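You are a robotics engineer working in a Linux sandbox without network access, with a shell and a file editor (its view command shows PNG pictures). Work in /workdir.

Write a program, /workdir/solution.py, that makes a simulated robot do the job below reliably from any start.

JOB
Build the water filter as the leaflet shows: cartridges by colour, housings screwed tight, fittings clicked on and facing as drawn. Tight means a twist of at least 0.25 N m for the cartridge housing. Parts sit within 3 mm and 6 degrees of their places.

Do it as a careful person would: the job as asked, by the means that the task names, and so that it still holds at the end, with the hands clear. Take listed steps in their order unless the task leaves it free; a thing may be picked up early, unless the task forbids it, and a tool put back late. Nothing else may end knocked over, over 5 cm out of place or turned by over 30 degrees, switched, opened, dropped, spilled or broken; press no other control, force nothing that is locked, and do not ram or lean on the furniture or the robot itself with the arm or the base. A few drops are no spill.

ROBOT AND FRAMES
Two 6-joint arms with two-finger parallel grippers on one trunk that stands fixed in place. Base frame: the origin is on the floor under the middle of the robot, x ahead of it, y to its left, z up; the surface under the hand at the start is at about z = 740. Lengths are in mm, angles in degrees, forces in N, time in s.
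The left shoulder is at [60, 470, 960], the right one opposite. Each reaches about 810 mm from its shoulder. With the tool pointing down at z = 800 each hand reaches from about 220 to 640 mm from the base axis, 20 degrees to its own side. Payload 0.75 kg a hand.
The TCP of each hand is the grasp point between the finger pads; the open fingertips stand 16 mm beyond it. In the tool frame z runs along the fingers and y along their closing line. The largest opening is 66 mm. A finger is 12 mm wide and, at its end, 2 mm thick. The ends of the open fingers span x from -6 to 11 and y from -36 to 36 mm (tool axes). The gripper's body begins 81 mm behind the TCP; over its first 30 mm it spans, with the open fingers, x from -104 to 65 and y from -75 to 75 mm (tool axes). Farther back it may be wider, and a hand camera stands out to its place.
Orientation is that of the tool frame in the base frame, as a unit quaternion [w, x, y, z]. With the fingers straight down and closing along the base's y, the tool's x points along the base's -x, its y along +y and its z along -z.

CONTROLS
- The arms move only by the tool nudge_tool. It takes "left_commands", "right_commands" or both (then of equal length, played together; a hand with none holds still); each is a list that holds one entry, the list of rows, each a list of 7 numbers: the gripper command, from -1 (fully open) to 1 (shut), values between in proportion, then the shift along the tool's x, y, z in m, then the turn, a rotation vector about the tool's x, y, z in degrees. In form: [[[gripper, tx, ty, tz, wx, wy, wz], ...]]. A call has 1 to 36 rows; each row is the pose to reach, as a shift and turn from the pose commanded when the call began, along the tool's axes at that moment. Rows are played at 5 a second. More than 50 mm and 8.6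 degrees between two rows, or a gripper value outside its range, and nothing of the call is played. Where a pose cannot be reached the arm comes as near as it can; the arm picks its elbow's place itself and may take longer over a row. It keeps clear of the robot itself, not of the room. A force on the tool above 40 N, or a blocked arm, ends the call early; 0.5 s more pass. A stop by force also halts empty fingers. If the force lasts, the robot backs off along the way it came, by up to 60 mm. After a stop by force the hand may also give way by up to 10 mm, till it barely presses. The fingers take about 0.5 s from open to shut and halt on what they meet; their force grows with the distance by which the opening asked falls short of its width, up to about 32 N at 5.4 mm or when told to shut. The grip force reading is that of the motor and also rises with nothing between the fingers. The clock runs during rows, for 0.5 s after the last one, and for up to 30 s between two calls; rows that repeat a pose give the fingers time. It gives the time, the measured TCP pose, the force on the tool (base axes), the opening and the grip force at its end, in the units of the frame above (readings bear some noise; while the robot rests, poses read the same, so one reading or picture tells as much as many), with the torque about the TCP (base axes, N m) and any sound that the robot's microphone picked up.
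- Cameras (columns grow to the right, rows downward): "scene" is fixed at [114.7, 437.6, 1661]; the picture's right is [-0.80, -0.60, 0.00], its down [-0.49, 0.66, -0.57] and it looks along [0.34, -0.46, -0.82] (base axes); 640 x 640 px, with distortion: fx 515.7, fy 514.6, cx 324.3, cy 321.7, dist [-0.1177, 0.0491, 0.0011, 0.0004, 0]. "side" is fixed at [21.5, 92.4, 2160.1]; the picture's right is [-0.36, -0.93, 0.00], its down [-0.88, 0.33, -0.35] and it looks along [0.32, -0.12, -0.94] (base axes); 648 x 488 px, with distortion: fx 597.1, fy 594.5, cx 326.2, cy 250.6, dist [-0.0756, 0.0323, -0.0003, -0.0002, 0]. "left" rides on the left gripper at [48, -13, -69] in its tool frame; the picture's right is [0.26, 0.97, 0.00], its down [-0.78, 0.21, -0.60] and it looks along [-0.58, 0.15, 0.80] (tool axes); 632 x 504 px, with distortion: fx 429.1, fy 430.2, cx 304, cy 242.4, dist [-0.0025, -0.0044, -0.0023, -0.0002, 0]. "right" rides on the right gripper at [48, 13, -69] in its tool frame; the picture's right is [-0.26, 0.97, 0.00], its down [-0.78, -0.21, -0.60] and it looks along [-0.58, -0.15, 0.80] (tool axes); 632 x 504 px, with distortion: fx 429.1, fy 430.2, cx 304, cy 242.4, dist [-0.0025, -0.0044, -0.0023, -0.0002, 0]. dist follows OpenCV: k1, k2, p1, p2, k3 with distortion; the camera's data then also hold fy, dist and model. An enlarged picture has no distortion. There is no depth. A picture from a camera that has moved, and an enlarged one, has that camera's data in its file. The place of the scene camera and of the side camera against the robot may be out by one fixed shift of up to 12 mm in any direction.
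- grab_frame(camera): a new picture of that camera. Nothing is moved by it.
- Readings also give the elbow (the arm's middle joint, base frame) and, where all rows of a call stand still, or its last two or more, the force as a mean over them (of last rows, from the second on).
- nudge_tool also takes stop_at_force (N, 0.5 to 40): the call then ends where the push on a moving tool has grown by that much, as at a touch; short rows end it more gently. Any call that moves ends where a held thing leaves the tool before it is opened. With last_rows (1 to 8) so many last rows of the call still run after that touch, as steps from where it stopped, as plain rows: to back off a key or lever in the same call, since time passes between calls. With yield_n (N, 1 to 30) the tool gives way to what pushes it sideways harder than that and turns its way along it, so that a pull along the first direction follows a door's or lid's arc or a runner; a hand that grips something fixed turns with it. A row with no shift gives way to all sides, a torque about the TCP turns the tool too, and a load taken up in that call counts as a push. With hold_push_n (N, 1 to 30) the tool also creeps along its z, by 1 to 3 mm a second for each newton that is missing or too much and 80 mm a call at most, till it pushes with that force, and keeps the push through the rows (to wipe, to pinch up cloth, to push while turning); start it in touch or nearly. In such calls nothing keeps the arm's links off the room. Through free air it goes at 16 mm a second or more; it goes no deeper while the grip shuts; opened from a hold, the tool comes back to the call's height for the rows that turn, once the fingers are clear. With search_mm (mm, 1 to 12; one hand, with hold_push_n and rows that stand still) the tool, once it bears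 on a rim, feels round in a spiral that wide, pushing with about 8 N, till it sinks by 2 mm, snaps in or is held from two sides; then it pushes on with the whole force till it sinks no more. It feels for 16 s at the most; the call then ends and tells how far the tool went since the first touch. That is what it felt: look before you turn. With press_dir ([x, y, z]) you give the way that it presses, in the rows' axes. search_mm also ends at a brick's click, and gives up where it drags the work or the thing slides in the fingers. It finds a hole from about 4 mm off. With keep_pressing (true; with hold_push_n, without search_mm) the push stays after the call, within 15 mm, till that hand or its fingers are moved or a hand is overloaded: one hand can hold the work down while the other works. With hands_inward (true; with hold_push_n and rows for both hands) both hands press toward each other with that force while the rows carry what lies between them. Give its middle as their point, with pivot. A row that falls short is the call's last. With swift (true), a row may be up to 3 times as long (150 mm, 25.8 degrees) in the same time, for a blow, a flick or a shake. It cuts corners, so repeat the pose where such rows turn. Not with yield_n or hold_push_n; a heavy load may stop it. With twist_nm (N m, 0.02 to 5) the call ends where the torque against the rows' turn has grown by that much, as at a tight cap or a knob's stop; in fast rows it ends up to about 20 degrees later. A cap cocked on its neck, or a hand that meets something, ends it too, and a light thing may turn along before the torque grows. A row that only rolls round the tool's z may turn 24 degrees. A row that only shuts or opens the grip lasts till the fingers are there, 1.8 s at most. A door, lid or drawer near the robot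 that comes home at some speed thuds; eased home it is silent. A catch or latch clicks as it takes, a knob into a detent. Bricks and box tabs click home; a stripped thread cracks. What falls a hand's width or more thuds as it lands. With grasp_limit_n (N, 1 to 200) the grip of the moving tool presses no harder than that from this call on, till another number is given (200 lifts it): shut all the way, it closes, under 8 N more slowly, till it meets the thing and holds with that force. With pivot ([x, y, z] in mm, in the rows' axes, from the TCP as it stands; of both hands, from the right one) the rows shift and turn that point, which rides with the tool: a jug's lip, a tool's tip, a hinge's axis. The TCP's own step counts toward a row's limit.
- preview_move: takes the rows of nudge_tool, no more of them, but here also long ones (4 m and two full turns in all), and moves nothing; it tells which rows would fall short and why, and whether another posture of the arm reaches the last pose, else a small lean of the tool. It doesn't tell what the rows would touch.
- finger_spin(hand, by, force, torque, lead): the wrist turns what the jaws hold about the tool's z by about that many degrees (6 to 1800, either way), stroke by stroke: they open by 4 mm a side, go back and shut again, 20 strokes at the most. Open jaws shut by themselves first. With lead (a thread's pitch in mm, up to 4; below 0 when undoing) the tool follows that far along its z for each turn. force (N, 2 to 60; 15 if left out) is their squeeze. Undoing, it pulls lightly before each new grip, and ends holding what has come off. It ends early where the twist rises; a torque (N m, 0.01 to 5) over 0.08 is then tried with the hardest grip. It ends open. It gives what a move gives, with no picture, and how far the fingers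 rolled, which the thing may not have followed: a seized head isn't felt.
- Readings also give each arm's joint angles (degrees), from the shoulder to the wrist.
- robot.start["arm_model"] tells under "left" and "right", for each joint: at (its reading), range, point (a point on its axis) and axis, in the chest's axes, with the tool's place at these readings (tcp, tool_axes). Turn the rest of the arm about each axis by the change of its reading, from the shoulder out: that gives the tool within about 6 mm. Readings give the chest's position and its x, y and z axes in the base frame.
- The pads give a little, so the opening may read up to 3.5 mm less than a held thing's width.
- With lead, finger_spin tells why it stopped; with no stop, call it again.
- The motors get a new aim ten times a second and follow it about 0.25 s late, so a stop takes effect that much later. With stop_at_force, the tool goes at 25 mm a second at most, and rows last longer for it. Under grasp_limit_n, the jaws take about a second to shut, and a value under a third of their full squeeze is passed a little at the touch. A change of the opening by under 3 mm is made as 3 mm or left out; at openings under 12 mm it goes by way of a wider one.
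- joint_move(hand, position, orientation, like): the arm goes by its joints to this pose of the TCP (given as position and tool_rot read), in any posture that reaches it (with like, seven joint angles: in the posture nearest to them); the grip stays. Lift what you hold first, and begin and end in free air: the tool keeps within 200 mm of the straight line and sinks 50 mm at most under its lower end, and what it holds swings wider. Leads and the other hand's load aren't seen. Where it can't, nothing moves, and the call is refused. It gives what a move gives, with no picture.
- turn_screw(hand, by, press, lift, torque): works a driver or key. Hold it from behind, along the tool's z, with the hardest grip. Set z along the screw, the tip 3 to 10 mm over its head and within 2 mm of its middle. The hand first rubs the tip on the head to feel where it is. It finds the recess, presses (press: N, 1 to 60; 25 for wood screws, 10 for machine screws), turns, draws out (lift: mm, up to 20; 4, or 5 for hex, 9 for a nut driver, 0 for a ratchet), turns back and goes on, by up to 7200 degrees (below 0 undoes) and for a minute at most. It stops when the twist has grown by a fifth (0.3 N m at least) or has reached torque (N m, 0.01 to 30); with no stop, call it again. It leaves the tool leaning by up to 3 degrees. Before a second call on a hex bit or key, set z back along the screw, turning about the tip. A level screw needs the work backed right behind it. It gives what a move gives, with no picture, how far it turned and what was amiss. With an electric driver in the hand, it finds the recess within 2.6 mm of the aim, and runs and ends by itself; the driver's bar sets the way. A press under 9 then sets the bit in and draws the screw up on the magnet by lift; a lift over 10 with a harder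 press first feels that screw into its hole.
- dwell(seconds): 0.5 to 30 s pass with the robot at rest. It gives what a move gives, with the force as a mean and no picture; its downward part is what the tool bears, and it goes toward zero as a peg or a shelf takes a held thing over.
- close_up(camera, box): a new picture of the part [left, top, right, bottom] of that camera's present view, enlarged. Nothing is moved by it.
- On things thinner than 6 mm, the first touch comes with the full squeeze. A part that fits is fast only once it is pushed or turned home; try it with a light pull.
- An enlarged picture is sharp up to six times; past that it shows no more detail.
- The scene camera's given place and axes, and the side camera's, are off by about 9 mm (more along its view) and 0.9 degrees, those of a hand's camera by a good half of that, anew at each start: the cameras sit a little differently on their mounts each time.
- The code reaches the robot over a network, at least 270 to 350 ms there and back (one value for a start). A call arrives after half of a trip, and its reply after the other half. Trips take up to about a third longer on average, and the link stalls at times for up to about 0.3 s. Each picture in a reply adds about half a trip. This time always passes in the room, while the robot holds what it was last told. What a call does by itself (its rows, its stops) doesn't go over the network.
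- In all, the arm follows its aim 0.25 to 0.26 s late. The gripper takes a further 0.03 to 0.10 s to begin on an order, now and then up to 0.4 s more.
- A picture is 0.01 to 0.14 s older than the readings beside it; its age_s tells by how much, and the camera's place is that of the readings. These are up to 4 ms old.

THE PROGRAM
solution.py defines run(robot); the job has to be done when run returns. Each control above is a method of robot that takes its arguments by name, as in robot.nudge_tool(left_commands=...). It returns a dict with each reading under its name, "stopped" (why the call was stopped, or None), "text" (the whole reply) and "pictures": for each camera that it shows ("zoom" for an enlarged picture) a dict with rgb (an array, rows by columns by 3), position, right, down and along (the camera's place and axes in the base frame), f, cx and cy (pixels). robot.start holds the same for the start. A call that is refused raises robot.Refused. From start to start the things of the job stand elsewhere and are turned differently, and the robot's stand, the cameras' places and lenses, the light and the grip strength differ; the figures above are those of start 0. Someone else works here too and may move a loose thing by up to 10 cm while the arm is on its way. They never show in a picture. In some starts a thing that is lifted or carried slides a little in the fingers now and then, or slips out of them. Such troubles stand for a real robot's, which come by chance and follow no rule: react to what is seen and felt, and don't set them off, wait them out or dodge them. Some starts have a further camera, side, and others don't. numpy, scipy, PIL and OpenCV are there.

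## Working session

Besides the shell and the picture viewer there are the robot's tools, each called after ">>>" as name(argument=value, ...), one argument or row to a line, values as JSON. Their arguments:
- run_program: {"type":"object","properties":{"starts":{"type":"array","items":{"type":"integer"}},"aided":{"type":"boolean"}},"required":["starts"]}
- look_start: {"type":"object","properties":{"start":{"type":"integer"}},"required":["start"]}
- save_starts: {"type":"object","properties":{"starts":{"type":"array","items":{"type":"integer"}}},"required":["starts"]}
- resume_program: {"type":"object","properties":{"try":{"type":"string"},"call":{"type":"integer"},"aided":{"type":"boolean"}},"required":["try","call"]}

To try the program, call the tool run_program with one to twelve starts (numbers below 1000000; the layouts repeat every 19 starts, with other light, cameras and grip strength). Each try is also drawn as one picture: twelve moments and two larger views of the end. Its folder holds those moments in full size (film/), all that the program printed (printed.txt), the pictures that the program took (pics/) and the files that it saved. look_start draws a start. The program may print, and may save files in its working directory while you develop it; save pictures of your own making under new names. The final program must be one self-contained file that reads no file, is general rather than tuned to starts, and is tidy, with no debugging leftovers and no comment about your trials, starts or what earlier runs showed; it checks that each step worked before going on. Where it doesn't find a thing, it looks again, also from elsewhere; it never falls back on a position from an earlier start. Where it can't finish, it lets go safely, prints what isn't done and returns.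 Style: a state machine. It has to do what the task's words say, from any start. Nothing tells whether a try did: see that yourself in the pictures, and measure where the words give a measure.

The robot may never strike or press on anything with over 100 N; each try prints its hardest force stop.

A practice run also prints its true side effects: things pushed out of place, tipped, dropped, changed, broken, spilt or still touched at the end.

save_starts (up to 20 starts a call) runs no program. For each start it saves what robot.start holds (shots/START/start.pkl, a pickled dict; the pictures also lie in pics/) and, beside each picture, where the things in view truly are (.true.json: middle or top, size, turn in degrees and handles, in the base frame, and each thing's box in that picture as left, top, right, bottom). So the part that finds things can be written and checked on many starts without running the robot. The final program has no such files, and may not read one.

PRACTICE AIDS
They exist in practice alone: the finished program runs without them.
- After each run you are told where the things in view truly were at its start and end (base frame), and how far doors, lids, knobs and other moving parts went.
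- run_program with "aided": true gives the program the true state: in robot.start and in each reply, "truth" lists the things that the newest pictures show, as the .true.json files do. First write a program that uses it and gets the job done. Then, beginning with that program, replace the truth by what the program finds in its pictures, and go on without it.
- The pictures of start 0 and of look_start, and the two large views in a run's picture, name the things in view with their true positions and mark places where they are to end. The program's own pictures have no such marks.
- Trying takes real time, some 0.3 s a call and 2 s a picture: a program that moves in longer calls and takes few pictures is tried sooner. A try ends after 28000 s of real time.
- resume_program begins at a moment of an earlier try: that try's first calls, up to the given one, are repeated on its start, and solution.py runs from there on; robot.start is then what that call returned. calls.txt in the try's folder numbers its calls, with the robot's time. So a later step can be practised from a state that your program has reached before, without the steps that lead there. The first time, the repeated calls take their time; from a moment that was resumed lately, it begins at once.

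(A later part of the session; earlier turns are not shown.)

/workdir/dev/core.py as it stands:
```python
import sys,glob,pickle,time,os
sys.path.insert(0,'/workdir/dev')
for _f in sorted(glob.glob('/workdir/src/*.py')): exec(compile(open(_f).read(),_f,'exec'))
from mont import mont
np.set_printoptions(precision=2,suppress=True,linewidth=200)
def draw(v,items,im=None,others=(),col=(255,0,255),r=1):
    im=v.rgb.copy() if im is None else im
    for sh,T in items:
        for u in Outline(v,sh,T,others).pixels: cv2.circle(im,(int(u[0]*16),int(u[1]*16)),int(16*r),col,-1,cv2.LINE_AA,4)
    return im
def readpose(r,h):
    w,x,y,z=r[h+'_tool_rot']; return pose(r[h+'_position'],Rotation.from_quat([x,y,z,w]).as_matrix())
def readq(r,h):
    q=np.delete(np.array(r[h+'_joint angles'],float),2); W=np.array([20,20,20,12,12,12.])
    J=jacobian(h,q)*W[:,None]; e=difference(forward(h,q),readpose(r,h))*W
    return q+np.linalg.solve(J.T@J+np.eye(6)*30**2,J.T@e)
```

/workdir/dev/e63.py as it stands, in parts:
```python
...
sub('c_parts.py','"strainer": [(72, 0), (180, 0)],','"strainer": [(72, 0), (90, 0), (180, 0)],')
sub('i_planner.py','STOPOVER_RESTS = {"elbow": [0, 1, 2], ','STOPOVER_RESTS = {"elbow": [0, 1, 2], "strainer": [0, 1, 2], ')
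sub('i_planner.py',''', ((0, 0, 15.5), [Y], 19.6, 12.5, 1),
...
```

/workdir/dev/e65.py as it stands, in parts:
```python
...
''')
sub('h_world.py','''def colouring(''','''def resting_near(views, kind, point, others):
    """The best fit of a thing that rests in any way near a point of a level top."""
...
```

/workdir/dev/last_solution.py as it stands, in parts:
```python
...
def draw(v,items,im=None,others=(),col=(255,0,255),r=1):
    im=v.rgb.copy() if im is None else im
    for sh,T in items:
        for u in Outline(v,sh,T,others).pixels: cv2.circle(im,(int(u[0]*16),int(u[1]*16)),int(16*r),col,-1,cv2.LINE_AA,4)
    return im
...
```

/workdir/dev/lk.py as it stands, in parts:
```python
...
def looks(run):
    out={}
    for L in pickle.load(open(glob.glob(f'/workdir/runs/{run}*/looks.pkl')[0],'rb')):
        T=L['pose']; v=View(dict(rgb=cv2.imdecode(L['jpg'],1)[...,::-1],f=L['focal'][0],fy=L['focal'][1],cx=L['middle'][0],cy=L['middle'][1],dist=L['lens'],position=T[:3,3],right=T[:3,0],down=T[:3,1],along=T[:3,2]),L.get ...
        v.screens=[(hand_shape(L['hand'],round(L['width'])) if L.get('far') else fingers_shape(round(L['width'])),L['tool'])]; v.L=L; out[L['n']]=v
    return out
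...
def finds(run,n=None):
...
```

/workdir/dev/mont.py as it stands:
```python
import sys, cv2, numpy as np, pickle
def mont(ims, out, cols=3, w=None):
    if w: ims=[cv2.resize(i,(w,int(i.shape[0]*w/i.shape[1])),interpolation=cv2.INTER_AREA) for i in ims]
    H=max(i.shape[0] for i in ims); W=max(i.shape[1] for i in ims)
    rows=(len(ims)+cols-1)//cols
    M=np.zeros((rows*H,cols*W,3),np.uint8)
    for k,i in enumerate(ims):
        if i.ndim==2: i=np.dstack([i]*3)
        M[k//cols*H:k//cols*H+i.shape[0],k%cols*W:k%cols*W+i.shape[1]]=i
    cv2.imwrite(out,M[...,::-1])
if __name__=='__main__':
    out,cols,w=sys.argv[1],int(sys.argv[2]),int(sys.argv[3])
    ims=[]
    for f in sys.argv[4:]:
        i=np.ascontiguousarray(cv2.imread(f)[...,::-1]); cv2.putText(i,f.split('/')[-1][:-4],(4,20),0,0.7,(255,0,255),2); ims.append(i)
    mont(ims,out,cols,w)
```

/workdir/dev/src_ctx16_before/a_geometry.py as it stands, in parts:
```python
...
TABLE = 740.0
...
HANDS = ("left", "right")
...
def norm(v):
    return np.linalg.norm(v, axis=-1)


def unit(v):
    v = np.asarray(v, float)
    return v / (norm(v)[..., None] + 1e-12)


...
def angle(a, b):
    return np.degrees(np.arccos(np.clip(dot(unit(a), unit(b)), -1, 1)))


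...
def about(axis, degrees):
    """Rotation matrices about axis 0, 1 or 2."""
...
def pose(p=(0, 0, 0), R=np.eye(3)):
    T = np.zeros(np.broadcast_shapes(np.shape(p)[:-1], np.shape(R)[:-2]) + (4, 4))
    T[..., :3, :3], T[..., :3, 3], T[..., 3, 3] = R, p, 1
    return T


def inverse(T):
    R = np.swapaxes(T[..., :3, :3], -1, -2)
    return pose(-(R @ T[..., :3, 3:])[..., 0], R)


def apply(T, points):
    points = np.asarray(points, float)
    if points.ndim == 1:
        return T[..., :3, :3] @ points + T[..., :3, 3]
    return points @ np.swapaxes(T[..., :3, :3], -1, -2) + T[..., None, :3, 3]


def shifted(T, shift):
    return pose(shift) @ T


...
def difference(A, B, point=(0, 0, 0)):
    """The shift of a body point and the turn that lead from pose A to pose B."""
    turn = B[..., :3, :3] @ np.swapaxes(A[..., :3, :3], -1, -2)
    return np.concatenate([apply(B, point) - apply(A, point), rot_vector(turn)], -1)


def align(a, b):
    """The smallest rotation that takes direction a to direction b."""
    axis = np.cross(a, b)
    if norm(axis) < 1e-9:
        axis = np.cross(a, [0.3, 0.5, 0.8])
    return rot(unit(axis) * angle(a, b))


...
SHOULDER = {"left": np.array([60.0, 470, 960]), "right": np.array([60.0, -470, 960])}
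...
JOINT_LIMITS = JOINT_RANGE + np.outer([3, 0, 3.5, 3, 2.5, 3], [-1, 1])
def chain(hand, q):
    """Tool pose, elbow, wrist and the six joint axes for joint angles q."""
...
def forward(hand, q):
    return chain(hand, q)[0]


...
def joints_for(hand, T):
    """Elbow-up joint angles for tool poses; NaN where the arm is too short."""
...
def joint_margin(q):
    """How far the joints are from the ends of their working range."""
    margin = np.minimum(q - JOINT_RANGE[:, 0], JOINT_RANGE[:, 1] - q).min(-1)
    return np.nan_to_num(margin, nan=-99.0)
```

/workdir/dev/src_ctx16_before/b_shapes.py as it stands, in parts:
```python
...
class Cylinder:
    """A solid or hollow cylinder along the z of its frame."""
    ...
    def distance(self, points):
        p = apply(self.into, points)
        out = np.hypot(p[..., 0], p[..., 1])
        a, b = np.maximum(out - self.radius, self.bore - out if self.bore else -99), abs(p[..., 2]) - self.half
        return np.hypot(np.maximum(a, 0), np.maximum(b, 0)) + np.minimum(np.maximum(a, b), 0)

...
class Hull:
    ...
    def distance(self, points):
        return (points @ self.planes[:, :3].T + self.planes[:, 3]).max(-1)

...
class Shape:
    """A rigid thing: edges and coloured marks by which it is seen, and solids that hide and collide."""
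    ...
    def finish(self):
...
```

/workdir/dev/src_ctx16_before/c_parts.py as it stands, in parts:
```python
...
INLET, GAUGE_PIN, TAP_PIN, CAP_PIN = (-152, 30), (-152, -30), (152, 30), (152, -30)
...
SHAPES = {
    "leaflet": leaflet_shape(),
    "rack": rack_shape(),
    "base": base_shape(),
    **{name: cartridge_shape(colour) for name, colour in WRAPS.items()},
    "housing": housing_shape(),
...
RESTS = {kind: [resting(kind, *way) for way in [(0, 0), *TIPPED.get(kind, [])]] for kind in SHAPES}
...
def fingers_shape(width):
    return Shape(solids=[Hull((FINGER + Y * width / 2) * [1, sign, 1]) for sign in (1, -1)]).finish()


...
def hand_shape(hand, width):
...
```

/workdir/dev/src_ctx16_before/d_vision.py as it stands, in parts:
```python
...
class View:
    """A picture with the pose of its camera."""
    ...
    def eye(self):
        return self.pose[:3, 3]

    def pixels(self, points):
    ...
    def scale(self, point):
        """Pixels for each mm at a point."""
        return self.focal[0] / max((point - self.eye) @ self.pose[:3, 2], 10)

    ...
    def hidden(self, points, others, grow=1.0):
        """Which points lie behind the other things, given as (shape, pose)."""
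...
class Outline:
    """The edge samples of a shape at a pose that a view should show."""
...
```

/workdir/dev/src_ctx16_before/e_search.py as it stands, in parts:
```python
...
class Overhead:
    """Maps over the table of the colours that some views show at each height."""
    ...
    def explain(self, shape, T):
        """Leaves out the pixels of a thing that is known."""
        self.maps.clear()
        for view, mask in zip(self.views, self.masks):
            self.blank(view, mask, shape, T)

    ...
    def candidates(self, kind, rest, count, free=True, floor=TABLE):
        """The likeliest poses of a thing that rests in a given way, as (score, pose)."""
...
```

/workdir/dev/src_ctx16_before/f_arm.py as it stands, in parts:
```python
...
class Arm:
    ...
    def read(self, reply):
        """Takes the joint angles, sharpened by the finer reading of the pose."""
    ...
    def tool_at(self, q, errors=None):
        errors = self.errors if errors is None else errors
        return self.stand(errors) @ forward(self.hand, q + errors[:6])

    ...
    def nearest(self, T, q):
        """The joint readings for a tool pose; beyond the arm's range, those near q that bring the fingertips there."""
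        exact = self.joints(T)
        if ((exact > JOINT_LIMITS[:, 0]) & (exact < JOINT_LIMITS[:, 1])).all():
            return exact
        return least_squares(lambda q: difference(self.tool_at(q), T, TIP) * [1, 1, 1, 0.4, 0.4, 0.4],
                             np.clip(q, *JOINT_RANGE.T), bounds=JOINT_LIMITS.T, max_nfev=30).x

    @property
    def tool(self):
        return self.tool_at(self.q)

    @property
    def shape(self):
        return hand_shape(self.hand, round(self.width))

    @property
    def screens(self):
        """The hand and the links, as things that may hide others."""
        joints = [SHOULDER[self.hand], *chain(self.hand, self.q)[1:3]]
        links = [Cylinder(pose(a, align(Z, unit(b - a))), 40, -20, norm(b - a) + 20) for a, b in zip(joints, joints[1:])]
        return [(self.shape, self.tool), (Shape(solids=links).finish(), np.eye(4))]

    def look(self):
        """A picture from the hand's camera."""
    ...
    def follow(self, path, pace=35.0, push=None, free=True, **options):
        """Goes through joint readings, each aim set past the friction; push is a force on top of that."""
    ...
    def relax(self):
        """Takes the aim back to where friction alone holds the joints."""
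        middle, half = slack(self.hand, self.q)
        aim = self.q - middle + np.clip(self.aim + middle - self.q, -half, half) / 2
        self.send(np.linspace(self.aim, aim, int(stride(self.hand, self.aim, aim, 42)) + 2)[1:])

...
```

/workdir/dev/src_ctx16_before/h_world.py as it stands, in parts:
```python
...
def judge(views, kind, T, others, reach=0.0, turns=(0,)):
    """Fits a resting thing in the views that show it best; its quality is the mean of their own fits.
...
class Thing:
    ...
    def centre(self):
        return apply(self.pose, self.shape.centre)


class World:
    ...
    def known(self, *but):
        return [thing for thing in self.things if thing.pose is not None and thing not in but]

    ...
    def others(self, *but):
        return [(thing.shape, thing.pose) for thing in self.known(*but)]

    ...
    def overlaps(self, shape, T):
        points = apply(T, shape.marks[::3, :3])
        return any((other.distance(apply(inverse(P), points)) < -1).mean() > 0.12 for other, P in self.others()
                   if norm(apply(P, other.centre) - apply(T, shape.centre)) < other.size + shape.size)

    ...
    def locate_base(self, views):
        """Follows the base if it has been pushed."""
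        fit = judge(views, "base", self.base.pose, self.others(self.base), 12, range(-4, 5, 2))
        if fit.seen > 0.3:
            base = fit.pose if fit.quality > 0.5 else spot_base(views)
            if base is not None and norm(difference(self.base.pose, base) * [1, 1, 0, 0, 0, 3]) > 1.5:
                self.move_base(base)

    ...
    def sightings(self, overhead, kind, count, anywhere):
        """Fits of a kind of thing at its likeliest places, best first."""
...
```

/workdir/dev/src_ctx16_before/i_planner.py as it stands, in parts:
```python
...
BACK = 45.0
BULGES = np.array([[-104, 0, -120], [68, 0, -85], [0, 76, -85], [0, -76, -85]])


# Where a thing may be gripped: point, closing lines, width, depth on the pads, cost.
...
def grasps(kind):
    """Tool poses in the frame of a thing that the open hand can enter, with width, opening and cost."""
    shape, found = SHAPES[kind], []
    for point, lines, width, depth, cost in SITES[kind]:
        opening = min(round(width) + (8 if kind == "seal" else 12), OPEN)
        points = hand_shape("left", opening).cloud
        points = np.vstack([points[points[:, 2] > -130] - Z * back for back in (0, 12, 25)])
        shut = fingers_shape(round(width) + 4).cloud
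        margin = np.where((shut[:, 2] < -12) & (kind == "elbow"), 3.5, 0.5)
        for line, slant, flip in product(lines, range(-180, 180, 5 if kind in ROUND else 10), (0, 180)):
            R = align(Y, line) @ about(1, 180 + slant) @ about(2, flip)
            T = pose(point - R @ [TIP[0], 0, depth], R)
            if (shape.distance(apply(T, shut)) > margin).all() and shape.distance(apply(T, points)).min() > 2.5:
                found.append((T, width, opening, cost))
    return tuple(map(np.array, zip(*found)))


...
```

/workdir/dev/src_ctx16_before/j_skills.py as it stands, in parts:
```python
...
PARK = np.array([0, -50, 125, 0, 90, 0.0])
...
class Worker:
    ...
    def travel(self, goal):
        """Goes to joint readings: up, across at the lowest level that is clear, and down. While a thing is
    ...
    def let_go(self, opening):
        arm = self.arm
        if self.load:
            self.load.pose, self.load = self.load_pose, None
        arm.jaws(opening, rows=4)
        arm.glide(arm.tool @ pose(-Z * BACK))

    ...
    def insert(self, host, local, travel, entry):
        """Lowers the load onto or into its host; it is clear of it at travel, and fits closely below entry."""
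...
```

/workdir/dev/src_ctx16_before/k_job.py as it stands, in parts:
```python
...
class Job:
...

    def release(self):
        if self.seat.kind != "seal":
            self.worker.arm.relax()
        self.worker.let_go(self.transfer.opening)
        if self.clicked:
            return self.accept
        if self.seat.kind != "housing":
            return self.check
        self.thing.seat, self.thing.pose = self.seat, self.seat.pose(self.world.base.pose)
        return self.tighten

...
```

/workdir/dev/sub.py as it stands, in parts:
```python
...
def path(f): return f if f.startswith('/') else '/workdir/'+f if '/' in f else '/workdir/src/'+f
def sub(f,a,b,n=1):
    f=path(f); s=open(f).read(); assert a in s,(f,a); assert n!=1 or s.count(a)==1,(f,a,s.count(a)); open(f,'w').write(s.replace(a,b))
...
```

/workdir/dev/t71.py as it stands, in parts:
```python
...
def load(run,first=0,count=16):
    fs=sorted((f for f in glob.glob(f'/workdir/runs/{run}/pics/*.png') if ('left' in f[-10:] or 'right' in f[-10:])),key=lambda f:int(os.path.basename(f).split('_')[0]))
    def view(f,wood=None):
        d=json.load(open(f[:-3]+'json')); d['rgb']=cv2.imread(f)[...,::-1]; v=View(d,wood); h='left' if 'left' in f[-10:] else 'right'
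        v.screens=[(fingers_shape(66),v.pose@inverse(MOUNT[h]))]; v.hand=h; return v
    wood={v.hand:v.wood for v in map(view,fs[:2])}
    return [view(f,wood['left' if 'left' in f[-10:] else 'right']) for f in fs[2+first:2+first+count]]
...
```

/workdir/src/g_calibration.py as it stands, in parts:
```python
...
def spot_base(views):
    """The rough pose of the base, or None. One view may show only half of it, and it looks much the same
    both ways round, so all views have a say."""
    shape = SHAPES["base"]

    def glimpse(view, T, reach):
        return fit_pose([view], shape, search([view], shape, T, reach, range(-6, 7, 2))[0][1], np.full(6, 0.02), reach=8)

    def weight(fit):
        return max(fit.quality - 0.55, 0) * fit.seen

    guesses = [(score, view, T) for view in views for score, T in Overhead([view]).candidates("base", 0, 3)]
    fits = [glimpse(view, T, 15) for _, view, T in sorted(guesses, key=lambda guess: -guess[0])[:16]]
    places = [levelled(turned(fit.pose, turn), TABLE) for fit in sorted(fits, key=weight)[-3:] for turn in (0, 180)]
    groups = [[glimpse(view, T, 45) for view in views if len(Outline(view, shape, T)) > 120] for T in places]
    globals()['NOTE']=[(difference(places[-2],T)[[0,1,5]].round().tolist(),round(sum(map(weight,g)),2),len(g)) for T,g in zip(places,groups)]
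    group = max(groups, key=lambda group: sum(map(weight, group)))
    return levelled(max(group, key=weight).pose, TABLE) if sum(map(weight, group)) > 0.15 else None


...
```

```bash
cd /workdir/dev; cat > t73.py <<'E'
from core import *
def screens(hand,q,width=66):
    joints=[SHOULDER[hand],*chain(hand,q)[1:3]]
    links=[Cylinder(pose(a,align(Z,unit(b-a))),40,-20,norm(b-a)+20) for a,b in zip(joints,joints[1:])]
    return [(hand_shape(hand,round(width)),forward(hand,q)),(Shape(solids=links).finish(),np.eye(4))]
C=[PARK,PARK+[-30,0,0,0,0,0],PARK+[45,0,0,0,0,0],np.array([0,-5,140,0,45,0.]),np.array([0,10,125,0,35,0.]),np.array([-15,10,125,0,35,0.])]
for c in C: T=forward('left',c); print(c,T[:3,3].round(),[x.round() for x in chain('left',c)[1:3]],apply(T,hand_shape('left',66).cloud).min(0).round(),apply(T,hand_shape('left',66).cloud).max(0).round(),joint_margin(c))
print(JOINT_LIMITS.T)
rows=[]
for f in sorted(glob.glob('/workdir/runs/05[0-69]*/looks.pkl')):
    L=pickle.load(open(f,'rb')); r=f.split('/')[-2]; R=[]
    for l in L:
        if l.get('far') and l['load']:
            v=View.__new__(View); v.pose=l['pose']; v.focal=l['focal']; v.middle=l['middle']; v.lens=l['lens']; v.size=np.array([10**5,10**5]); v.middle=v.middle+5e4; v.far=True
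            own=screens(l['hand'],joints_for(l['hand'],l['tool']),l['width']); oh='left' if l['hand']=='right' else 'right'
            oth=[(SHAPES[k],T) for k,T in l['things'] if T is not None]; T=l['load'][1]; row=[]
            for c in [None]+C:
                v.screens=own+(screens(oh,c) if c is not None else []); o=Outline(v,SHAPES['faucet'],T,oth); row.append(len(o)/o.whole)
            R.append(row)
    if R:
        R=np.array(R); rows.append(R)
        if (R[:,0]-R[:,1]).max()>0.1: print(r,int(r.split('start')[1])%19,l['pose'][:3,3].round(),R.mean(0).round(2))
R=np.vstack(rows); print(len(R),(R>0.3).mean(0),R.mean(0))
E
python3 t73.py
```

```text
[  0. -50. 125.   0.  90.   0.] [ 210.  470. 1083.] [array([-131.,  470., 1199.]), array([ 159.,  470., 1276.])] [ 117.  394. 1066.] [ 286.  546. 1306.] 27.0
[-30. -50. 125.   0.  90.   0.] [ 190.  545. 1083.] [array([-106.,  374., 1199.]), array([ 145.,  519., 1276.])] [ 102.  455. 1066.] [ 269.  614. 1306.] 27.0
[ 45. -50. 125.   0.  90.   0.] [ 166.  364. 1083.] [array([ -75.,  605., 1199.]), array([ 130.,  400., 1276.])] [  78.  292. 1066.] [ 238.  452. 1306.] 27.0
[  0.  -5. 140.   0.  45.   0.] [306. 470. 852.] [array([  94.,  470., 1264.]), array([ 306.,  470., 1052.])] [238. 394. 836.] [ 410.  546. 1072.] 12.0
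[  0.  10. 125.   0.  35.   0.] [418. 470. 836.] [array([ 171.,  470., 1245.]), array([ 383.,  470., 1033.])] [337. 394. 819.] [ 504.  546. 1059.] 27.0
[-15.  10. 125.   0.  35.   0.] [406. 563. 836.] [array([ 167.,  499., 1245.]), array([ 372.,  554., 1033.])] [325. 479. 819.] [ 496.  639. 1059.] 27.0
[[-118.   -80.    26.5 -163.     3.5 -174. ]
 [ 118.    69.8  155.5  163.   125.5  174. ]]
050_start59 2 [346. 152. 997.] [0.59 0.09 0.48 0.59 0.51 0.23 0.39]
053_start84 8 [359. -23. 958.] [0.45 0.41 0.45 0.45 0.45 0.42 0.45]
056_start109 14 [333. -21. 999.] [0.76 0.03 0.76 0.76 0.76 0.25 0.5 ]
059_start117 3 [ 642.  423. 1000.] [0.72 0.32 0.7  0.71 0.7  0.46 0.56]
440 [0.8  0.74 0.79 0.8  0.79 0.75 0.79] [0.6  0.53 0.6  0.6  0.6  0.55 0.57]
```

```bash
cd /workdir/dev; cat > t74.py <<'E'
from core import *
src=open('t73.py').read(); exec(src[src.index('def screens'):src.index('C=[')])
out=[]
for f in sorted(glob.glob('/workdir/runs/05[0-69]*/looks.pkl')):
    L=pickle.load(open(f,'rb')); r=f.split('/')[-2]; R={'seat':[],'else':[]}
    for l in L:
        if l.get('far') and l['load']:
            v=View.__new__(View); v.pose=l['pose']; v.focal=l['focal']; v.middle=l['middle']; v.lens=l['lens']; v.size=np.array([10**5,10**5]); v.middle=v.middle+5e4; v.far=True
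            q=joints_for(l['hand'],l['tool']); v.screens=screens(l['hand'],q,l['width'])
            oth=[(SHAPES[k],T) for k,T in l['things'] if T is not None]; T=l['load'][1]; o=Outline(v,SHAPES['faucet'],T,oth); far=len(o)/o.whole
            h=next(m for m in L if not m.get('far') and m['hand']==l['hand']); w=View.__new__(View); w.pose=l['tool']@inverse(h['tool'])@h['pose']; w.focal=h['focal']; w.middle=h['middle']; w.lens=h['lens']; w.size=np.array([632,504]); w.far=False; w.screens=[(fingers_shape(round(l['width'])),l['tool'])]
            o=Outline(w,SHAPES['faucet'],T,oth); near=len(o)/o.whole
            gap=SHAPES['faucet'].distance(apply(inverse(T),w.eye[None]))[0]
            B=l['things'][0][1]; R['seat' if norm(apply(B,[*TAP_PIN,0])[:2]-T[:2,3])<15 else 'else'].append((far,near,gap))
    if R['seat']: s=np.array(R['seat']); e=np.array(R['else']); out.append((int(r.split('start')[1])%19,r,'seat',np.median(s,0).round(2).tolist(),'else both blind',int(((e[:,0]<.3)&(e[:,1]<.15)).sum()),'of',len(e)))
for o in sorted(out): print(*o)
E
python3 t74.py; cat /tmp/t71.txt
```

```text
0 054_start95 seat [0.32, 0.28, 4.47] else both blind 0 of 6
0 056_start114 seat [0.02, 0.0, -2.33] else both blind 0 of 4
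1 050_start58 seat [0.31, 0.0, -1.98] else both blind 0 of 5
1 052_start77 seat [0.92, 0.16, 57.34] else both blind 0 of 6
1 054_start96 seat [0.39, 0.46, 0.7] else both blind 0 of 4
1 059_start115 seat [0.26, 0.55, 52.02] else both blind 0 of 5
2 050_start59 seat [0.17, 0.59, 44.94] else both blind 0 of 5
2 052_start78 seat [0.17, 0.49, 61.18] else both blind 0 of 11
2 054_start97 seat [0.6, 0.4, 52.11] else both blind 0 of 4
3 050_start60 seat [0.53, 0.57, 15.38] else both blind 0 of 4
3 054_start98 seat [0.7, 0.42, 4.38] else both blind 0 of 4
3 059_start117 seat [0.22, 0.38, 5.54] else both blind 0 of 25
4 052_start80 seat [0.71, 0.19, 43.28] else both blind 0 of 6
4 054_start99 seat [0.0, 0.25, 3.28] else both blind 0 of 6
4 059_start118 seat [0.37, 0.36, 29.04] else both blind 0 of 4
5 050_start62 seat [0.85, 0.21, 52.24] else both blind 0 of 3
5 053_start81 seat [0.84, 0.22, 46.4] else both blind 0 of 3
5 059_start119 seat [0.73, 0.24, 41.16] else both blind 0 of 3
6 053_start82 seat [0.34, 0.22, 4.3] else both blind 1 of 6
7 053_start83 seat [0.29, 0.56, 26.03] else both blind 0 of 5
7 059_start121 seat [0.26, 0.33, 22.43] else both blind 0 of 5
8 053_start84 seat [0.01, 0.39, 1.52] else both blind 0 of 4
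8 059_start122 seat [0.36, 0.45, 52.26] else both blind 0 of 5
9 053_start85 seat [0.08, 0.51, 24.37] else both blind 0 of 5
10 053_start86 seat [0.42, 0.62, 37.39] else both blind 0 of 4
11 050_start68 seat [0.21, 0.63, 57.54] else both blind 0 of 8
11 053_start87 seat [0.2, 0.63, 50.83] else both blind 0 of 6
12 053_start88 seat [0.18, 0.6, 42.28] else both blind 0 of 6
13 051_start70 seat [0.0, 0.42, 12.59] else both blind 0 of 13
13 054_start89 seat [0.69, 0.55, 16.57] else both blind 0 of 4
14 054_start90 seat [0.59, 0.46, 48.04] else both blind 0 of 4
14 056_start109 seat [0.14, 0.49, 58.34] else both blind 0 of 18
15 051_start72 seat [0.28, 0.37, 6.43] else both blind 0 of 9
15 054_start91 seat [0.02, 0.49, 3.46] else both blind 0 of 4
15 056_start110 seat [0.06, 0.25, 23.18] else both blind 0 of 4
16 056_start111 seat [0.26, 0.63, 32.78] else both blind 0 of 4
17 054_start93 seat [0.42, 0.33, 24.97] else both blind 0 of 4
17 056_start112 seat [0.6, 0.48, 60.83] else both blind 0 of 11
18 052_start75 seat [0.68, 0.2, 36.71] else both blind 0 of 7
18 054_start94 seat [0.43, 0.51, 22.85] else both blind 0 of 4
18 056_start113 seat [0.52, 0.54, 65.43] else both blind 0 of 4
```

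```bash
cd /workdir; grep -n "PARK\|\.screens" src/*.py dev/h.py dev/dry.py dev/synth.py | cut -c1-170; sed -n '/^def hand_shape/,/^def /p' src/c_parts.py; sed -n '/^def apply/,/^def /p' src/a_geometry.py; cat dev/t29.py; cat /tmp/a /tmp/b | wc -l
```

```text
src/d_vision.py:30:        self.screens, self.far = [], False
src/d_vision.py:58:        for shape, T in [*others, *self.screens]:
src/e_search.py:81:            for shape, T in view.screens:
src/f_arm.py:103:        view.screens = [(fingers_shape(round(self.width)), self.tool)]
src/f_arm.py:226:        view.screens = [screen for arm in self.arms.values() for screen in arm.screens]
src/g_calibration.py:96:        view.screens = [(view.screens[0][0], view.arm.tool_at(view.q))]
src/j_skills.py:5:PARK = np.array([0, -50, 125, 0, 90, 0.0])
src/j_skills.py:56:            self.travel(PARK)
src/k_job.py:76:            arm.follow([PARK])
src/k_job.py:91:        worker.travel(PARK)
src/k_job.py:414:        self.worker.travel(PARK)
dev/h.py:197:def pack(v): return dict(pose=v.pose,screens=[(round(v.arm.width),v.screens[0][1])],hand=v.arm.hand,q=v.q,jpg=cv2.imencode('.jpg',v.rgb[...,::-1],[cv2.IMWRIT
dev/h.py:221:    if ims: cv2.imwrite('audit.jpg',np.vstack([np.hstack(ims[k:k+4]) for k in range(0,len(ims)-3,4)])[...,::-1]); w.travel(PARK)
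def hand_shape(hand, width):
    side = 13 if hand == "right" else -13
    return Shape(solids=fingers_shape(width).solids + [
        Hull.box((-25, 24), (-76, 76), (-100, -73)),
        Hull([(x, side + y, z) for x, z in ((56, -66), (38, -79), (68, -83), (51, -96)) for y in (-13, 13)]),
        Hull.box((-40, 55), (-24, 24), (-135, -95)),
        Hull.box((-104, -40), (-26, 26), (-140, -95)),
        Cylinder(np.eye(4), 38, -220, -135)]).finish()
def apply(T, points):
    points = np.asarray(points, float)
    if points.ndim == 1:
        return T[..., :3, :3] @ points + T[..., :3, 3]
    return points @ np.swapaxes(T[..., :3, :3], -1, -2) + T[..., None, :3, 3]


def shifted(T, shift):
"""finder regression on the survey views of runs"""
from lk import *
import json
NAME={'seal':'housing seal','plug':'plug','strainer':'strainer','collar':'collar','housing':'cartridge housing','sediment':'sediment','carbon':'carbon','resin':'resin'}
def truth(s):
    seen={}
    for f in glob.glob(f'/workdir/shots/{s%19}/pics/*.true.json'):
        for t in json.load(open(f))['things']: seen[t['name']+str(int(t['centre'][0]))]=t
    return list(seen.values())
for run in sys.argv[1:]:
    s=int(run.split('start')[1]); views,W,args=finds(run); t0=time.time(); W.find(views); dt=time.time()-t0; tr=truth(s); tb=[t for t in tr if 'base' in t['name']][0]
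    M=W.base.pose@inverse(pose([*tb['centre'][:2],TABLE],about(2,tb['yaw']))); txt=[]
    for t in W.things[1:]:
        if t.pose is None: txt.append(t.kind.upper()+' MISSING'); continue
        us=[u for u in tr if t.kind in NAME and NAME[t.kind] in u['name']]; f=judge(views,t.kind,t.pose,W.others(t)); x=''
        if us:
            u=min(us,key=lambda u:norm((t.centre-apply(M,u['centre']))[:2])); e=norm((t.centre-apply(M,u['centre']))[:2]); x+=f'e{e:.0f}'*int(e>3)
        if t.kind=='housing':
            c=t.centre; g=judge(views,'housing',moved(t.pose,np.r_[0,0,0,np.cross(t.pose[:3,2],Z if abs(t.pose[2,2])<.5 else X)*180],c),W.others(t),6,range(-6,7,3)); x+=f"f{g.quality*100:.0f}"+(f"y{wrap(heading(t.pose[:3,2])-u['yaw']):.0f}" if abs(t.pose[2,2])<.5 else '^' if t.pose[2,2]>0 else 'v')
        if x or f.quality<.62 or t.kind in('faucet',): txt.append(f"{t.kind[:4]} {f.quality*100:.0f}{x}")
    print(s,s%19,f'{dt:.0f}s',', '.join(txt),flush=True); pickle.dump(([(t.pose,t.travel) for t in W.things],W.inland),open(f'/workdir/dev/w_{run}.pkl','wb'))
52
```

```bash
cd /workdir; python3 - <<'E'
import sys; sys.path.insert(0,'dev')
from sub import sub
sub('i_planner.py','''        points = hand_shape("left", opening).cloud
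''','''        points = np.vstack([hand_shape(hand, opening).cloud for hand in HANDS])
''')
sub('i_planner.py','''                found.append((T, width, opening, cost))
''','''                found.append((T, width, opening, cost + 2 * (shape.distance(apply(T, LENSES)).min() < 18)))
''')
sub('i_planner.py','''    """Tool poses in the frame of a thing that the open hand can enter, with width, opening and cost."""''',
'''    """Tool poses in the frame of a thing that an open hand can enter, with width, opening and cost.
    Those cost more in which the thing blinds the hand's camera."""''')
sub('i_planner.py','''[0, -76, -85]])
''','''[0, -76, -85]])
LENSES = np.array([[48, -13, -69], [48, 13, -69]])
''')
sub('j_skills.py','''PARK = np.array([0, -50, 125, 0, 90, 0.0])
''','''PARKS = [np.array([turn, -50, 125, 0, 90, 0.0]) for turn in (0, -15, -30)]
''')
sub('j_skills.py','''            self.travel(PARK)
            self.arm = arm
''','''            self.travel(self.park(self.arm))
            self.arm = arm

    def park(self, arm):
        """The folded posture in which an arm hides least of the other's work from the scene camera."""
        side = np.sign(SHOULDER[arm.hand][1])
        work = np.array(list(product(range(300, 701, 40), side * np.arange(-600, 201, 40), [TABLE + 100])))
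        return min(PARKS, key=lambda q: self.rig.scene.hidden(work, arm.screens(q), 15).sum())
''')
sub('f_arm.py','''    @property
    def shape(self):
        return hand_shape(self.hand, round(self.width))

    @property
    def screens(self):
        """The hand and the links, as things that may hide others."""
        joints = [SHOULDER[self.hand], *chain(self.hand, self.q)[1:3]]
''','''    def screens(self, q):
        """The hand and the links at these readings, as things that may hide others."""
        joints = [SHOULDER[self.hand], *chain(self.hand, q)[1:3]]
''')
sub('f_arm.py','''[(self.shape, self.tool), (Shape''','''[(hand_shape(self.hand, round(self.width)), self.tool_at(q)), (Shape''')
sub('f_arm.py','''for screen in arm.screens]''','''for screen in arm.screens(arm.q)]''')
sub('k_job.py','''            arm.follow([PARK])''','''            arm.follow([worker.park(arm)])''')
sub('k_job.py','''        worker.travel(PARK)
        worker.scene''','''        worker.travel(worker.park(worker.arm))
        worker.scene''')
sub('k_job.py','''        self.worker.travel(PARK)''','''        self.worker.travel(PARKS[0])''')
sub('k_job.py','''    def release(self):
        if self.seat.kind != "seal":
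            self.worker.arm.relax()
        self.worker.let_go(self.transfer.opening)
''','''    def release(self):
        """Lets go of a part in its place; over a cartridge so widely that the fingers can't catch on that."""
        if self.seat.kind != "seal":
            self.worker.arm.relax()
        self.worker.let_go(50 if self.seat.kind == "plug" else self.transfer.opening)
''')
sub('dev/h.py','w.travel(PARK)','w.travel(PARKS[0])')
E
grep -n "arm\.shape\|self\.shape" src/f_arm.py src/j_skills.py src/k_job.py src/i_planner.py; grep -n "PARK" dev/dry.py dev/synth.py dev/lk.py; cat dev/lk.py dev/dry.py; sleep 200; cat /tmp/t71.txt | cut -c1-100
```

```text
from core import *
def looks(run):
    out={}
    for L in pickle.load(open(glob.glob(f'/workdir/runs/{run}*/looks.pkl')[0],'rb')):
        T=L['pose']; v=View(dict(rgb=cv2.imdecode(L['jpg'],1)[...,::-1],f=L['focal'][0],fy=L['focal'][1],cx=L['middle'][0],cy=L['middle'][1],dist=L['lens'],position=T[:3,3],right=T[:3,0],down=T[:3,1],along=T[:3,2]),L.get('wood'))
        v.screens=[(hand_shape(L['hand'],round(L['width'])) if L.get('far') else fingers_shape(round(L['width'])),L['tool'])]; v.L=L; out[L['n']]=v
    return out
def ckpt(run,n):
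    d=pickle.load(open(glob.glob(f'/workdir/runs/{run}*/c{n:04d}.pkl')[0],'rb')); arms={}
    for a in d['arms']:
        arm=arms[a['hand']]=Arm.__new__(Arm); arm.__dict__=dict(a)
    W=World(); W.inland=d['inland']; seats=leaflet(d['base0'])
    for t,(P,tr,k) in zip(W.things,d['things']):
        t.pose,t.travel=P,tr
        if k is not None: t.seat=min((s for s in seats if s.kind==k[0]),key=lambda s:norm(s.local[:3,3]-k[1][:3,3])); t.seat.thing=t
    return arms,W,seats
def touching(run,c,n):
    arms,W,_=ckpt(run,c)
    for h,k,t,a0,aims,q0,q,ok,F,M in pickle.load(open(glob.glob(f'/workdir/runs/{run}*/fr.pkl')[0],'rb')):
        if k==n:
            T=arms[h].tool_at(q); P=np.vstack([s.surface(4.) for s in hand_shape(h,60).solids]); Q=apply(T,P); print('tcp',T[:3,3],'z',T[:3,2],'x',T[:3,0])
            print('table',(Q[:,2].min()-TABLE).round(1),P[Q[:,2].argmin()])
            for th in W.known():
                d=th.shape.distance(apply(inverse(th.pose),Q))
                if d.min()<25: print(th.kind,d.min().round(1),'tool pt',P[d.argmin()].round(),'world',Q[d.argmin()].round())
            return T,W
def finds(run,n=None):
    f=sorted(glob.glob(f'/workdir/runs/{run}*/find*.pkl'))[0] if n is None else glob.glob(f'/workdir/runs/{run}*/find{n:04d}.pkl')[0]
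    d=pickle.load(open(f,'rb')); views=[]
    for L in d['views']:
        L.setdefault('wood',wood_tint(cv2.imread(f"{os.path.dirname(f)}/pics/000_{L['hand']}.png")[...,::-1]))
        T=L['pose']; v=View(dict(rgb=cv2.imdecode(L['jpg'],1)[...,::-1],f=L['focal'][0],fy=L['focal'][1],cx=L['middle'][0],cy=L['middle'][1],dist=L['lens'],position=T[:3,3],right=T[:3,0],down=T[:3,1],along=T[:3,2]),L.get('wood'))
        v.screens=[(fingers_shape(w),P) for w,P in L['screens']]; views.append(v)
    W=World(); W.inland=d['inland']
    for t,(k,P) in zip(W.things,d['things']): t.pose=P
    return views,W,d['args']
def unpack(L):
    T=L['pose']; v=View(dict(rgb=cv2.imdecode(L['jpg'],1)[...,::-1],f=L['focal'][0],fy=L['focal'][1],cx=L['middle'][0],cy=L['middle'][1],dist=L['lens'],position=T[:3,3],right=T[:3,0],down=T[:3,1],along=T[:3,2]),L.get('wood'))
    v.screens=[(fingers_shape(w),P) for w,P in L['screens']]; return v
"""dry.py [-v] RUN.. : plans the whole job offline from a survey checkpoint"""
from lk import *
from types import SimpleNamespace as NS
def job_from(run,edit=None):
    c=sorted(int(f[-8:-4]) for f in glob.glob(f'/workdir/runs/{run}*/c0*.pkl'))[0]
    arms,W,seats=ckpt(run,c)
    if edit: edit(W); seats=leaflet(W.base.pose)
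    w=Worker.__new__(Worker); w.rig=NS(clicked=False,arms=arms); w.world=W; w.arms=list(arms.values()); w.arm=w.arms[0]; w.load=None
    old=Worker; globals_=Job.__init__.__globals__; globals_['Worker']=lambda r:w
    job=Job(None); globals_['Worker']=old; job.seats=seats; return job
def dry(job,verbose=False):
    W,w=job.world,job.worker; out=[]; n=0
    if W.missing(): return 'MISSING '+str([t.kind for t in W.missing()])
    here,nearer=([(W.base.shape,shifted(W.base.pose,-X*s))] for s in (0,30))
    if any(job.hindrance(t,here,nearer)>4 for t in W.loose()): W.move_base(nearer[0][1]); out.append('DRAW')
    while job.waiting:
        try: st=job.choose()
        except Mishap as m: return f'DEAD {m} '+' '.join(out)+str([t.centre.round() for t in W.of(job.seat.kind) if not t.seat and t.pose is not None])
        if st.__name__!='pick': return f'END {st.__name__} '+' '.join(out)
        t,th=job.transfer,job.thing; n+=1
        cost=Places([t.poses],t.places.travel).costs(t.arm,t.hold[None],np.array([t.opening]),Terrain(W,th,t.places.host))[0,:,0]
        T=t.poses[cost.argmin()]; seat=t.places is job.goal; l0=angle((t.source@t.hold)[:3,2],-Z); l1=angle((T@t.hold)[:3,2],-Z)
        if verbose: print(f"{th.kind:9s}{t.arm.hand:6s}",th.centre.round(),f'tilt {angle(th.pose[:3,2],Z):.0f} at {apply(t.hold,TIP*.7)[2]:.0f} lean {l0:.0f} w {t.width} ->','SEAT' if seat else 'STAND' if t.places.host else 'table',T[:3,3].round(),f'tilt {angle(T[:3,2],Z):.0f} lean {l1:.0f} cost {t.cost:.1f}')
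        if not seat or t.cost>4.5: out.append(f"{th.kind[:4]}{'' if seat else '>'}{t.cost:.0f}")
        th.pose,th.travel=T,t.places.travel
        if seat:
            th.pose=job.seat.pose(W.base.pose)
            if th.kind=='housing':
                try: a,s=w.best_stroke(th); out+=[f'stroke{len(s)}']*(len(s)<13)
                except Mishap as m: return f'DEAD {m}'
            if th.kind=='seal': th.pose=th.pose
            job.accept()
    return f'ok {n} '+' '.join(out)
if __name__=='__main__':
    v='-v' in sys.argv
    for run in [a for a in sys.argv[1:] if a!='-v']:
        t0=time.time(); print(run,int(run.split('start')[1])%19,dry(job_from(run),v),f'({time.time()-t0:.0f}s)',flush=True)
045_start23 4 [ 1. -6.  2.] 8s best 1.21 of 6 wrong 0.36
045_start25 6 [-2.  1. -1.] 8s best 1.06 of 6 wrong 0.33
045_start26 7 [ 19. -23.   2.] 9s best 1.19 of 6 wrong 0.36
045_start28 9 [ 7. -6. -0.] 8s best 1.56 of 7 wrong 0.56
045_start29 10 [-2. -3.  4.] 10s best 1.19 of 6 wrong 0.38
045_start30 11 [-8.  7.  2.] 8s best 0.99 of 7 wrong 0.36
045_start31 12 [10. 10. -2.] 8s best 1.41 of 7 wrong 0.48
045_start32 13 [17. -6. -0.] 8s best 1.41 of 7 wrong 0.57
045_start35 16 [-2. -4.  0.] 8s best 1.09 of 6 wrong 0.30
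045_start36 17 [-11.  -8.   1.] 8s best 1.44 of 7 wrong 0.52
046_start42 4 [-4. -6.  1.] 8s best 1.26 of 6 wrong 0.40
046_start44 6 [ 1.  4. -1.] 8s best 1.16 of 6 wrong 0.35
046_start45 7 [ 17. -20.   2.] 8s best 1.26 of 6 wrong 0.45
046_start54 16 [0. 2. 0.] 8s best 1.22 of 6 wrong 0.47
049_start48 10 [-15.  -4.   3.] 8s best 1.26 of 6 wrong 0.46
049_start49 11 [-5.  2. -2.] 9s best 1.13 of 6 wrong 0.46
049_start50 12 [-3. 19. -1.] 9s best 1.24 of 7 wrong 0.46
049_start51 13 [23. -2.  0.] 9s best 1.50 of 7 wrong 0.58
049_start55 17 [-9. -9.  0.] 13s best 1.54 of 7 wrong 0.60
049_start66 9 [  5. -11.  -0.] 12s best 1.36 of 7 wrong 0.50
050_start58 1 [-15.  27.   2.] 8s best 1.19 of 6 wrong 0.30
050_start59 2 [16.  3.  1.] 9s best 1.60 of 8 wrong 0.61
050_start60 3 [-18.  13.   4.] 9s best 1.62 of 7 wrong 0.50
050_start61 4 [-5.  2.  2.] 10s best 1.18 of 5 wrong 0.39
050_start62 5 [ 2. -5.  0.] 8s best 1.56 of 6 wrong 0.45
050_start68 11 [ 2.  9. -2.] 8s best 1.47 of 7 wrong 0.57
051_start63 6 [ 0. -6. -1.] 8s best 1.05 of 6 wrong 0.29
051_start64 7 [  6. -23.   4.] 9s best 0.46 of 6 wrong 0.09
051_start65 8 [16. -7. -2.] 8s best 1.37 of 7 wrong 0.59
051_start67 10 [-8. -0.  4.] 8s best 1.30 of 6 wrong 0.54
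051_start69 12 [14.  8. -2.] 8s best 1.41 of 7 wrong 0.54
051_start70 13 [ 9. 16.  1.] 8s best 1.55 of 7 wrong 0.53
051_start71 14 [ 2. 22.  4.] 9s best 1.56 of 7 wrong 0.60
051_start72 15 [-15.  10.   1.] 8s best 1.33 of 5 wrong 0.50
052_start73 16 [1. 6. 1.] 8s best 1.42 of 6 wrong 0.63
052_start74 17 [-12. -14.   0.] 9s best 1.54 of 7 wrong 0.54
052_start75 18 [10. -6.  1.] 8s best 1.25 of 6 wrong 0.42
052_start76 0 [ -0. -24.  -3.] 8s best 1.15 of 5 wrong 0.37
052_start77 1 [-9. 28.  2.] 8s best 1.27 of 6 wrong 0.41
052_start78 2 [-3.  1. -0.] 9s best 1.33 of 8 wrong 0.41
052_start79 3 [-10.   6.   4.] 8s best 1.55 of 7 wrong 0.57
052_start80 4 [-5.  1.  2.] 8s best 1.40 of 6 wrong 0.54
053_start81 5 [14. -5. -1.] 9s best 1.57 of 6 wrong 0.44
053_start82 6 [ 1. -4. -1.] 8s best 1.08 of 6 wrong 0.29
053_start83 7 [  2. -27.   3.] 9s best 1.25 of 6 wrong 0.47
053_start84 8 [-3. 17. -1.] 8s best 1.58 of 7 wrong 0.56
053_start85 9 [  6. -13.  -1.] 10s best 1.57 of 7 wrong 0.65
053_start86 10 [-11.   0.   4.] 8s best 1.23 of 6 wrong 0.41
053_start87 11 [-1. -5. -2.] 8s best 1.18 of 6 wrong 0.45
053_start88 12 [-1. 13. -2.] 8s best 1.44 of 7 wrong 0.56
054_start89 13 [14. -6. -0.] 8s best 1.59 of 7 wrong 0.69
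054_start90 14 [-6. 17.  3.] 9s best 1.30 of 7 wrong 0.51
054_start91 15 [-8. 10.  0.] 7s best 1.45 of 5 wrong 0.48
054_start92 16 [ 5. -3.  1.] 9s best 1.41 of 6 wrong 0.55
054_start93 17 [ -3. -13.  -0.] 9s best 1.52 of 7 wrong 0.48
054_start94 18 [-1. -9.  2.] 8s best 1.37 of 6 wrong 0.53
054_start95 0 [-11. -25.  -3.] 8s best 1.27 of 6 wrong 0.41
054_start96 1 [-7. 30.  2.] 8s best 0.85 of 5 wrong 0.17
054_start97 2 [-7.  6.  1.] 9s best 1.57 of 8 wrong 0.53
054_start98 3 [-23.  16.   4.] 9s best 1.61 of 7 wrong 0.65
054_start99 4 [  0. -10.   2.] 12s best 1.22 of 6 wrong 0.37
055_start100 5 [6. 3. 0.] 12s best 1.64 of 6 wrong 0.53
055_start101 6 [ 0.  5. -1.] 8s best 1.25 of 6 wrong 0.41
055_start102 7 [  6. -26.   3.] 8s best 1.16 of 6 wrong 0.40
055_start103 8 [ 8. -7. -2.] 8s best 1.44 of 7 wrong 0.51
055_start104 9 [ 5. -1.  0.] 10s best 1.51 of 7 wrong 0.59
055_start105 10 [-8. -2.  3.] 9s best 1.20 of 6 wrong 0.40
055_start106 11 [-7.  6. -3.] 8s best 1.20 of 6 wrong 0.43
055_start107 12 [ 9.  7. -2.] 8s best 1.37 of 6 wrong 0.41
056_start108 13 [14. 11.  1.] 8s best 1.52 of 7 wrong 0.57
056_start109 14 [-6. 25.  3.] 8s best 1.10 of 7 wrong 0.25
056_start110 15 [-18.   6.   0.] 8s best 1.34 of 5 wrong 0.48
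056_start111 16 [-1.  7.  1.] 9s best 1.43 of 6 wrong 0.59
056_start112 17 [-2. -8. -0.] 8s best 1.56 of 7 wrong 0.62
056_start113 18 [ 11. -13.   1.] 8s best 1.26 of 7 wrong 0.43
056_start114 0 [  2. -35.  -4.] 8s best 1.20 of 5 wrong 0.37
059_start115 1 [-5. 33.  2.] 8s best 1.13 of 6 wrong 0.34
059_start116 2 [-13.   6.   1.] 9s best 1.57 of 8 wrong 0.59
059_start117 3 [-4.  1.  4.] 9s best 1.57 of 7 wrong 0.58
059_start118 4 [-6.  5.  2.] 7s best 1.42 of 6 wrong 0.59
059_start119 5 [11.  2.  1.] 8s best 1.63 of 6 wrong 0.50
059_start120 6 [ 1.  4. -1.] 8s best 1.18 of 6 wrong 0.35
059_start121 7 [ -2. -30.   2.] 8s best 1.27 of 6 wrong 0.49
059_start122 8 [ 4. 22. -0.] 9s best 1.45 of 7 wrong 0.50
```

```bash
cd /workdir; python3 - <<'E'
import sys; sys.path.insert(0,'dev')
from sub import sub
s=open('src/g_calibration.py').read(); s=''.join(l for l in s.splitlines(True) if "globals()['NOTE']" not in l); open('src/g_calibration.py','w').write(s)
sub('h_world.py','''if base is not None and norm(difference(self.base.pose, base) * [1, 1, 0, 0, 0, 3]) > 1.5:''','''if base is not None and 1.5 < norm(difference(self.base.pose, base) * [1, 1, 0, 0, 0, 3]) < 200:''')
E
cd dev; ls ../runs/059_start117/find*; cat > t75.py <<'E'
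from lk import *
views,W,args=finds('059_start117',1416); print(args,[ (t.kind,None if t.pose is None else t.centre.round().tolist()) for t in W.things if t.kind in('faucet','stand','cap','base')])
sh=SHAPES['faucet']; print([ (angle(R[:3,2],Z).round(),R[:3,3].round()) for R in RESTS['faucet']])
B=W.base.pose
f=max((judge(views,'faucet',shifted(pose(R=about(2,y))@R,[x,-150,TABLE]),W.others(),30,range(-15,16,5)) for R in RESTS['faucet'][1:3] for y in range(0,360,30) for x in (520,560)),key=lambda f:f.quality*min(f.seen,1))
print(f.quality,f.seen,f.pose.round(2),W.overlaps(sh,f.pose),SHAPES['base'].distance(apply(inverse(B)@f.pose,sh.cloud)).min())
c=apply(f.pose,sh.centre); vs=sorted(views,key=lambda v:-len(Outline(v,sh,f.pose,W.others()))*v.scale(c))[:6]; ims=[]
for v in vs:
    im=draw(v,[(sh,f.pose)],others=W.others()); u=v.pixels(c).astype(int); im=np.pad(im,((200,200),(200,200),(0,0))); ims.append(cv2.resize(im[u[1]+70:u[1]+330,u[0]+70:u[0]+330],None,fx=2,fy=2))
cv2.imwrite('/workdir/v/a.png',np.vstack([np.hstack(ims[:3]),np.hstack(ims[3:6])])[...,::-1])
ov=Overhead(views)
for t in W.known():
    if t.kind not in('base','rack'): ov.explain(t.shape,t.pose)
for g in W.sightings(ov,'faucet',1,True)[:5]: print(round(g.quality,2),round(g.seen,2),difference(f.pose,g.pose,sh.centre))
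for r in (1,2): print([(round(float(s),2),apply(T,sh.centre)[:2].round().tolist()) for s,T in ov.candidates('faucet',r,10,W.inland>20)])
E
python3 t75.py
```

```text
../runs/059_start117/find0069.pkl
../runs/059_start117/find0816.pkl
../runs/059_start117/find1252.pkl
../runs/059_start117/find1416.pkl
../runs/059_start117/find1520.pkl
../runs/059_start117/find1623.pkl
../runs/059_start117/find1727.pkl
../runs/059_start117/find1830.pkl
(True, 0.48) [('base', [545.0, 51.0, 770.0]), ('cap', [453.0, -31.0, 753.0]), ('faucet', None), ('stand', [512.0, -299.0, 752.0])]
[(np.float64(0.0), array([-28.,   0.,  -0.])), (np.float64(96.0), array([-65., -28.,  19.])), (np.float64(96.0), array([-65.,  28.,  19.]))]
0.45611129491575453 2.4410892560825865 [[ -0.06  -0.16   0.98 434.82]
 [ -1.    -0.05  -0.06 -97.09]
 [  0.06  -0.99  -0.16 759.34]
 [  0.     0.     0.     1.  ]] True -12.363983358699844
0.41 1.53 [ 56.62 119.54  29.04   3.09  -8.7  -89.86]
0.43 1.32 [ 47.63 162.92  31.32 107.48 131.42 -20.21]
0.41 1.86 [ 62.87 299.83  33.24 125.09 116.52 -18.77]
0.37 2.26 [ 69.67  72.56  31.55   1.61  -2.74 -73.59]
0.39 2.9 [ 44.95 341.07  27.27   0.58  -2.59   2.75]
[(0.59, [492.0, -88.0]), (0.55, [572.0, 168.0]), (0.55, [560.0, 96.0]), (0.51, [544.0, 128.0]), (0.5, [532.0, -28.0]), (0.5, [548.0, 120.0]), (0.5, [544.0, 48.0]), (0.47, [544.0, -20.0]), (0.46, [548.0, 188.0]), (0.45, [544.0, 184.0])]
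[(0.66, [496.0, -96.0]), (0.58, [556.0, 136.0]), (0.57, [572.0, 52.0]), (0.51, [520.0, 120.0]), (0.5, [572.0, -100.0]), (0.5, [580.0, 12.0]), (0.49, [516.0, -32.0]), (0.47, [548.0, 196.0]), (0.46, [548.0, 184.0]), (0.46, [544.0, 112.0])]
```

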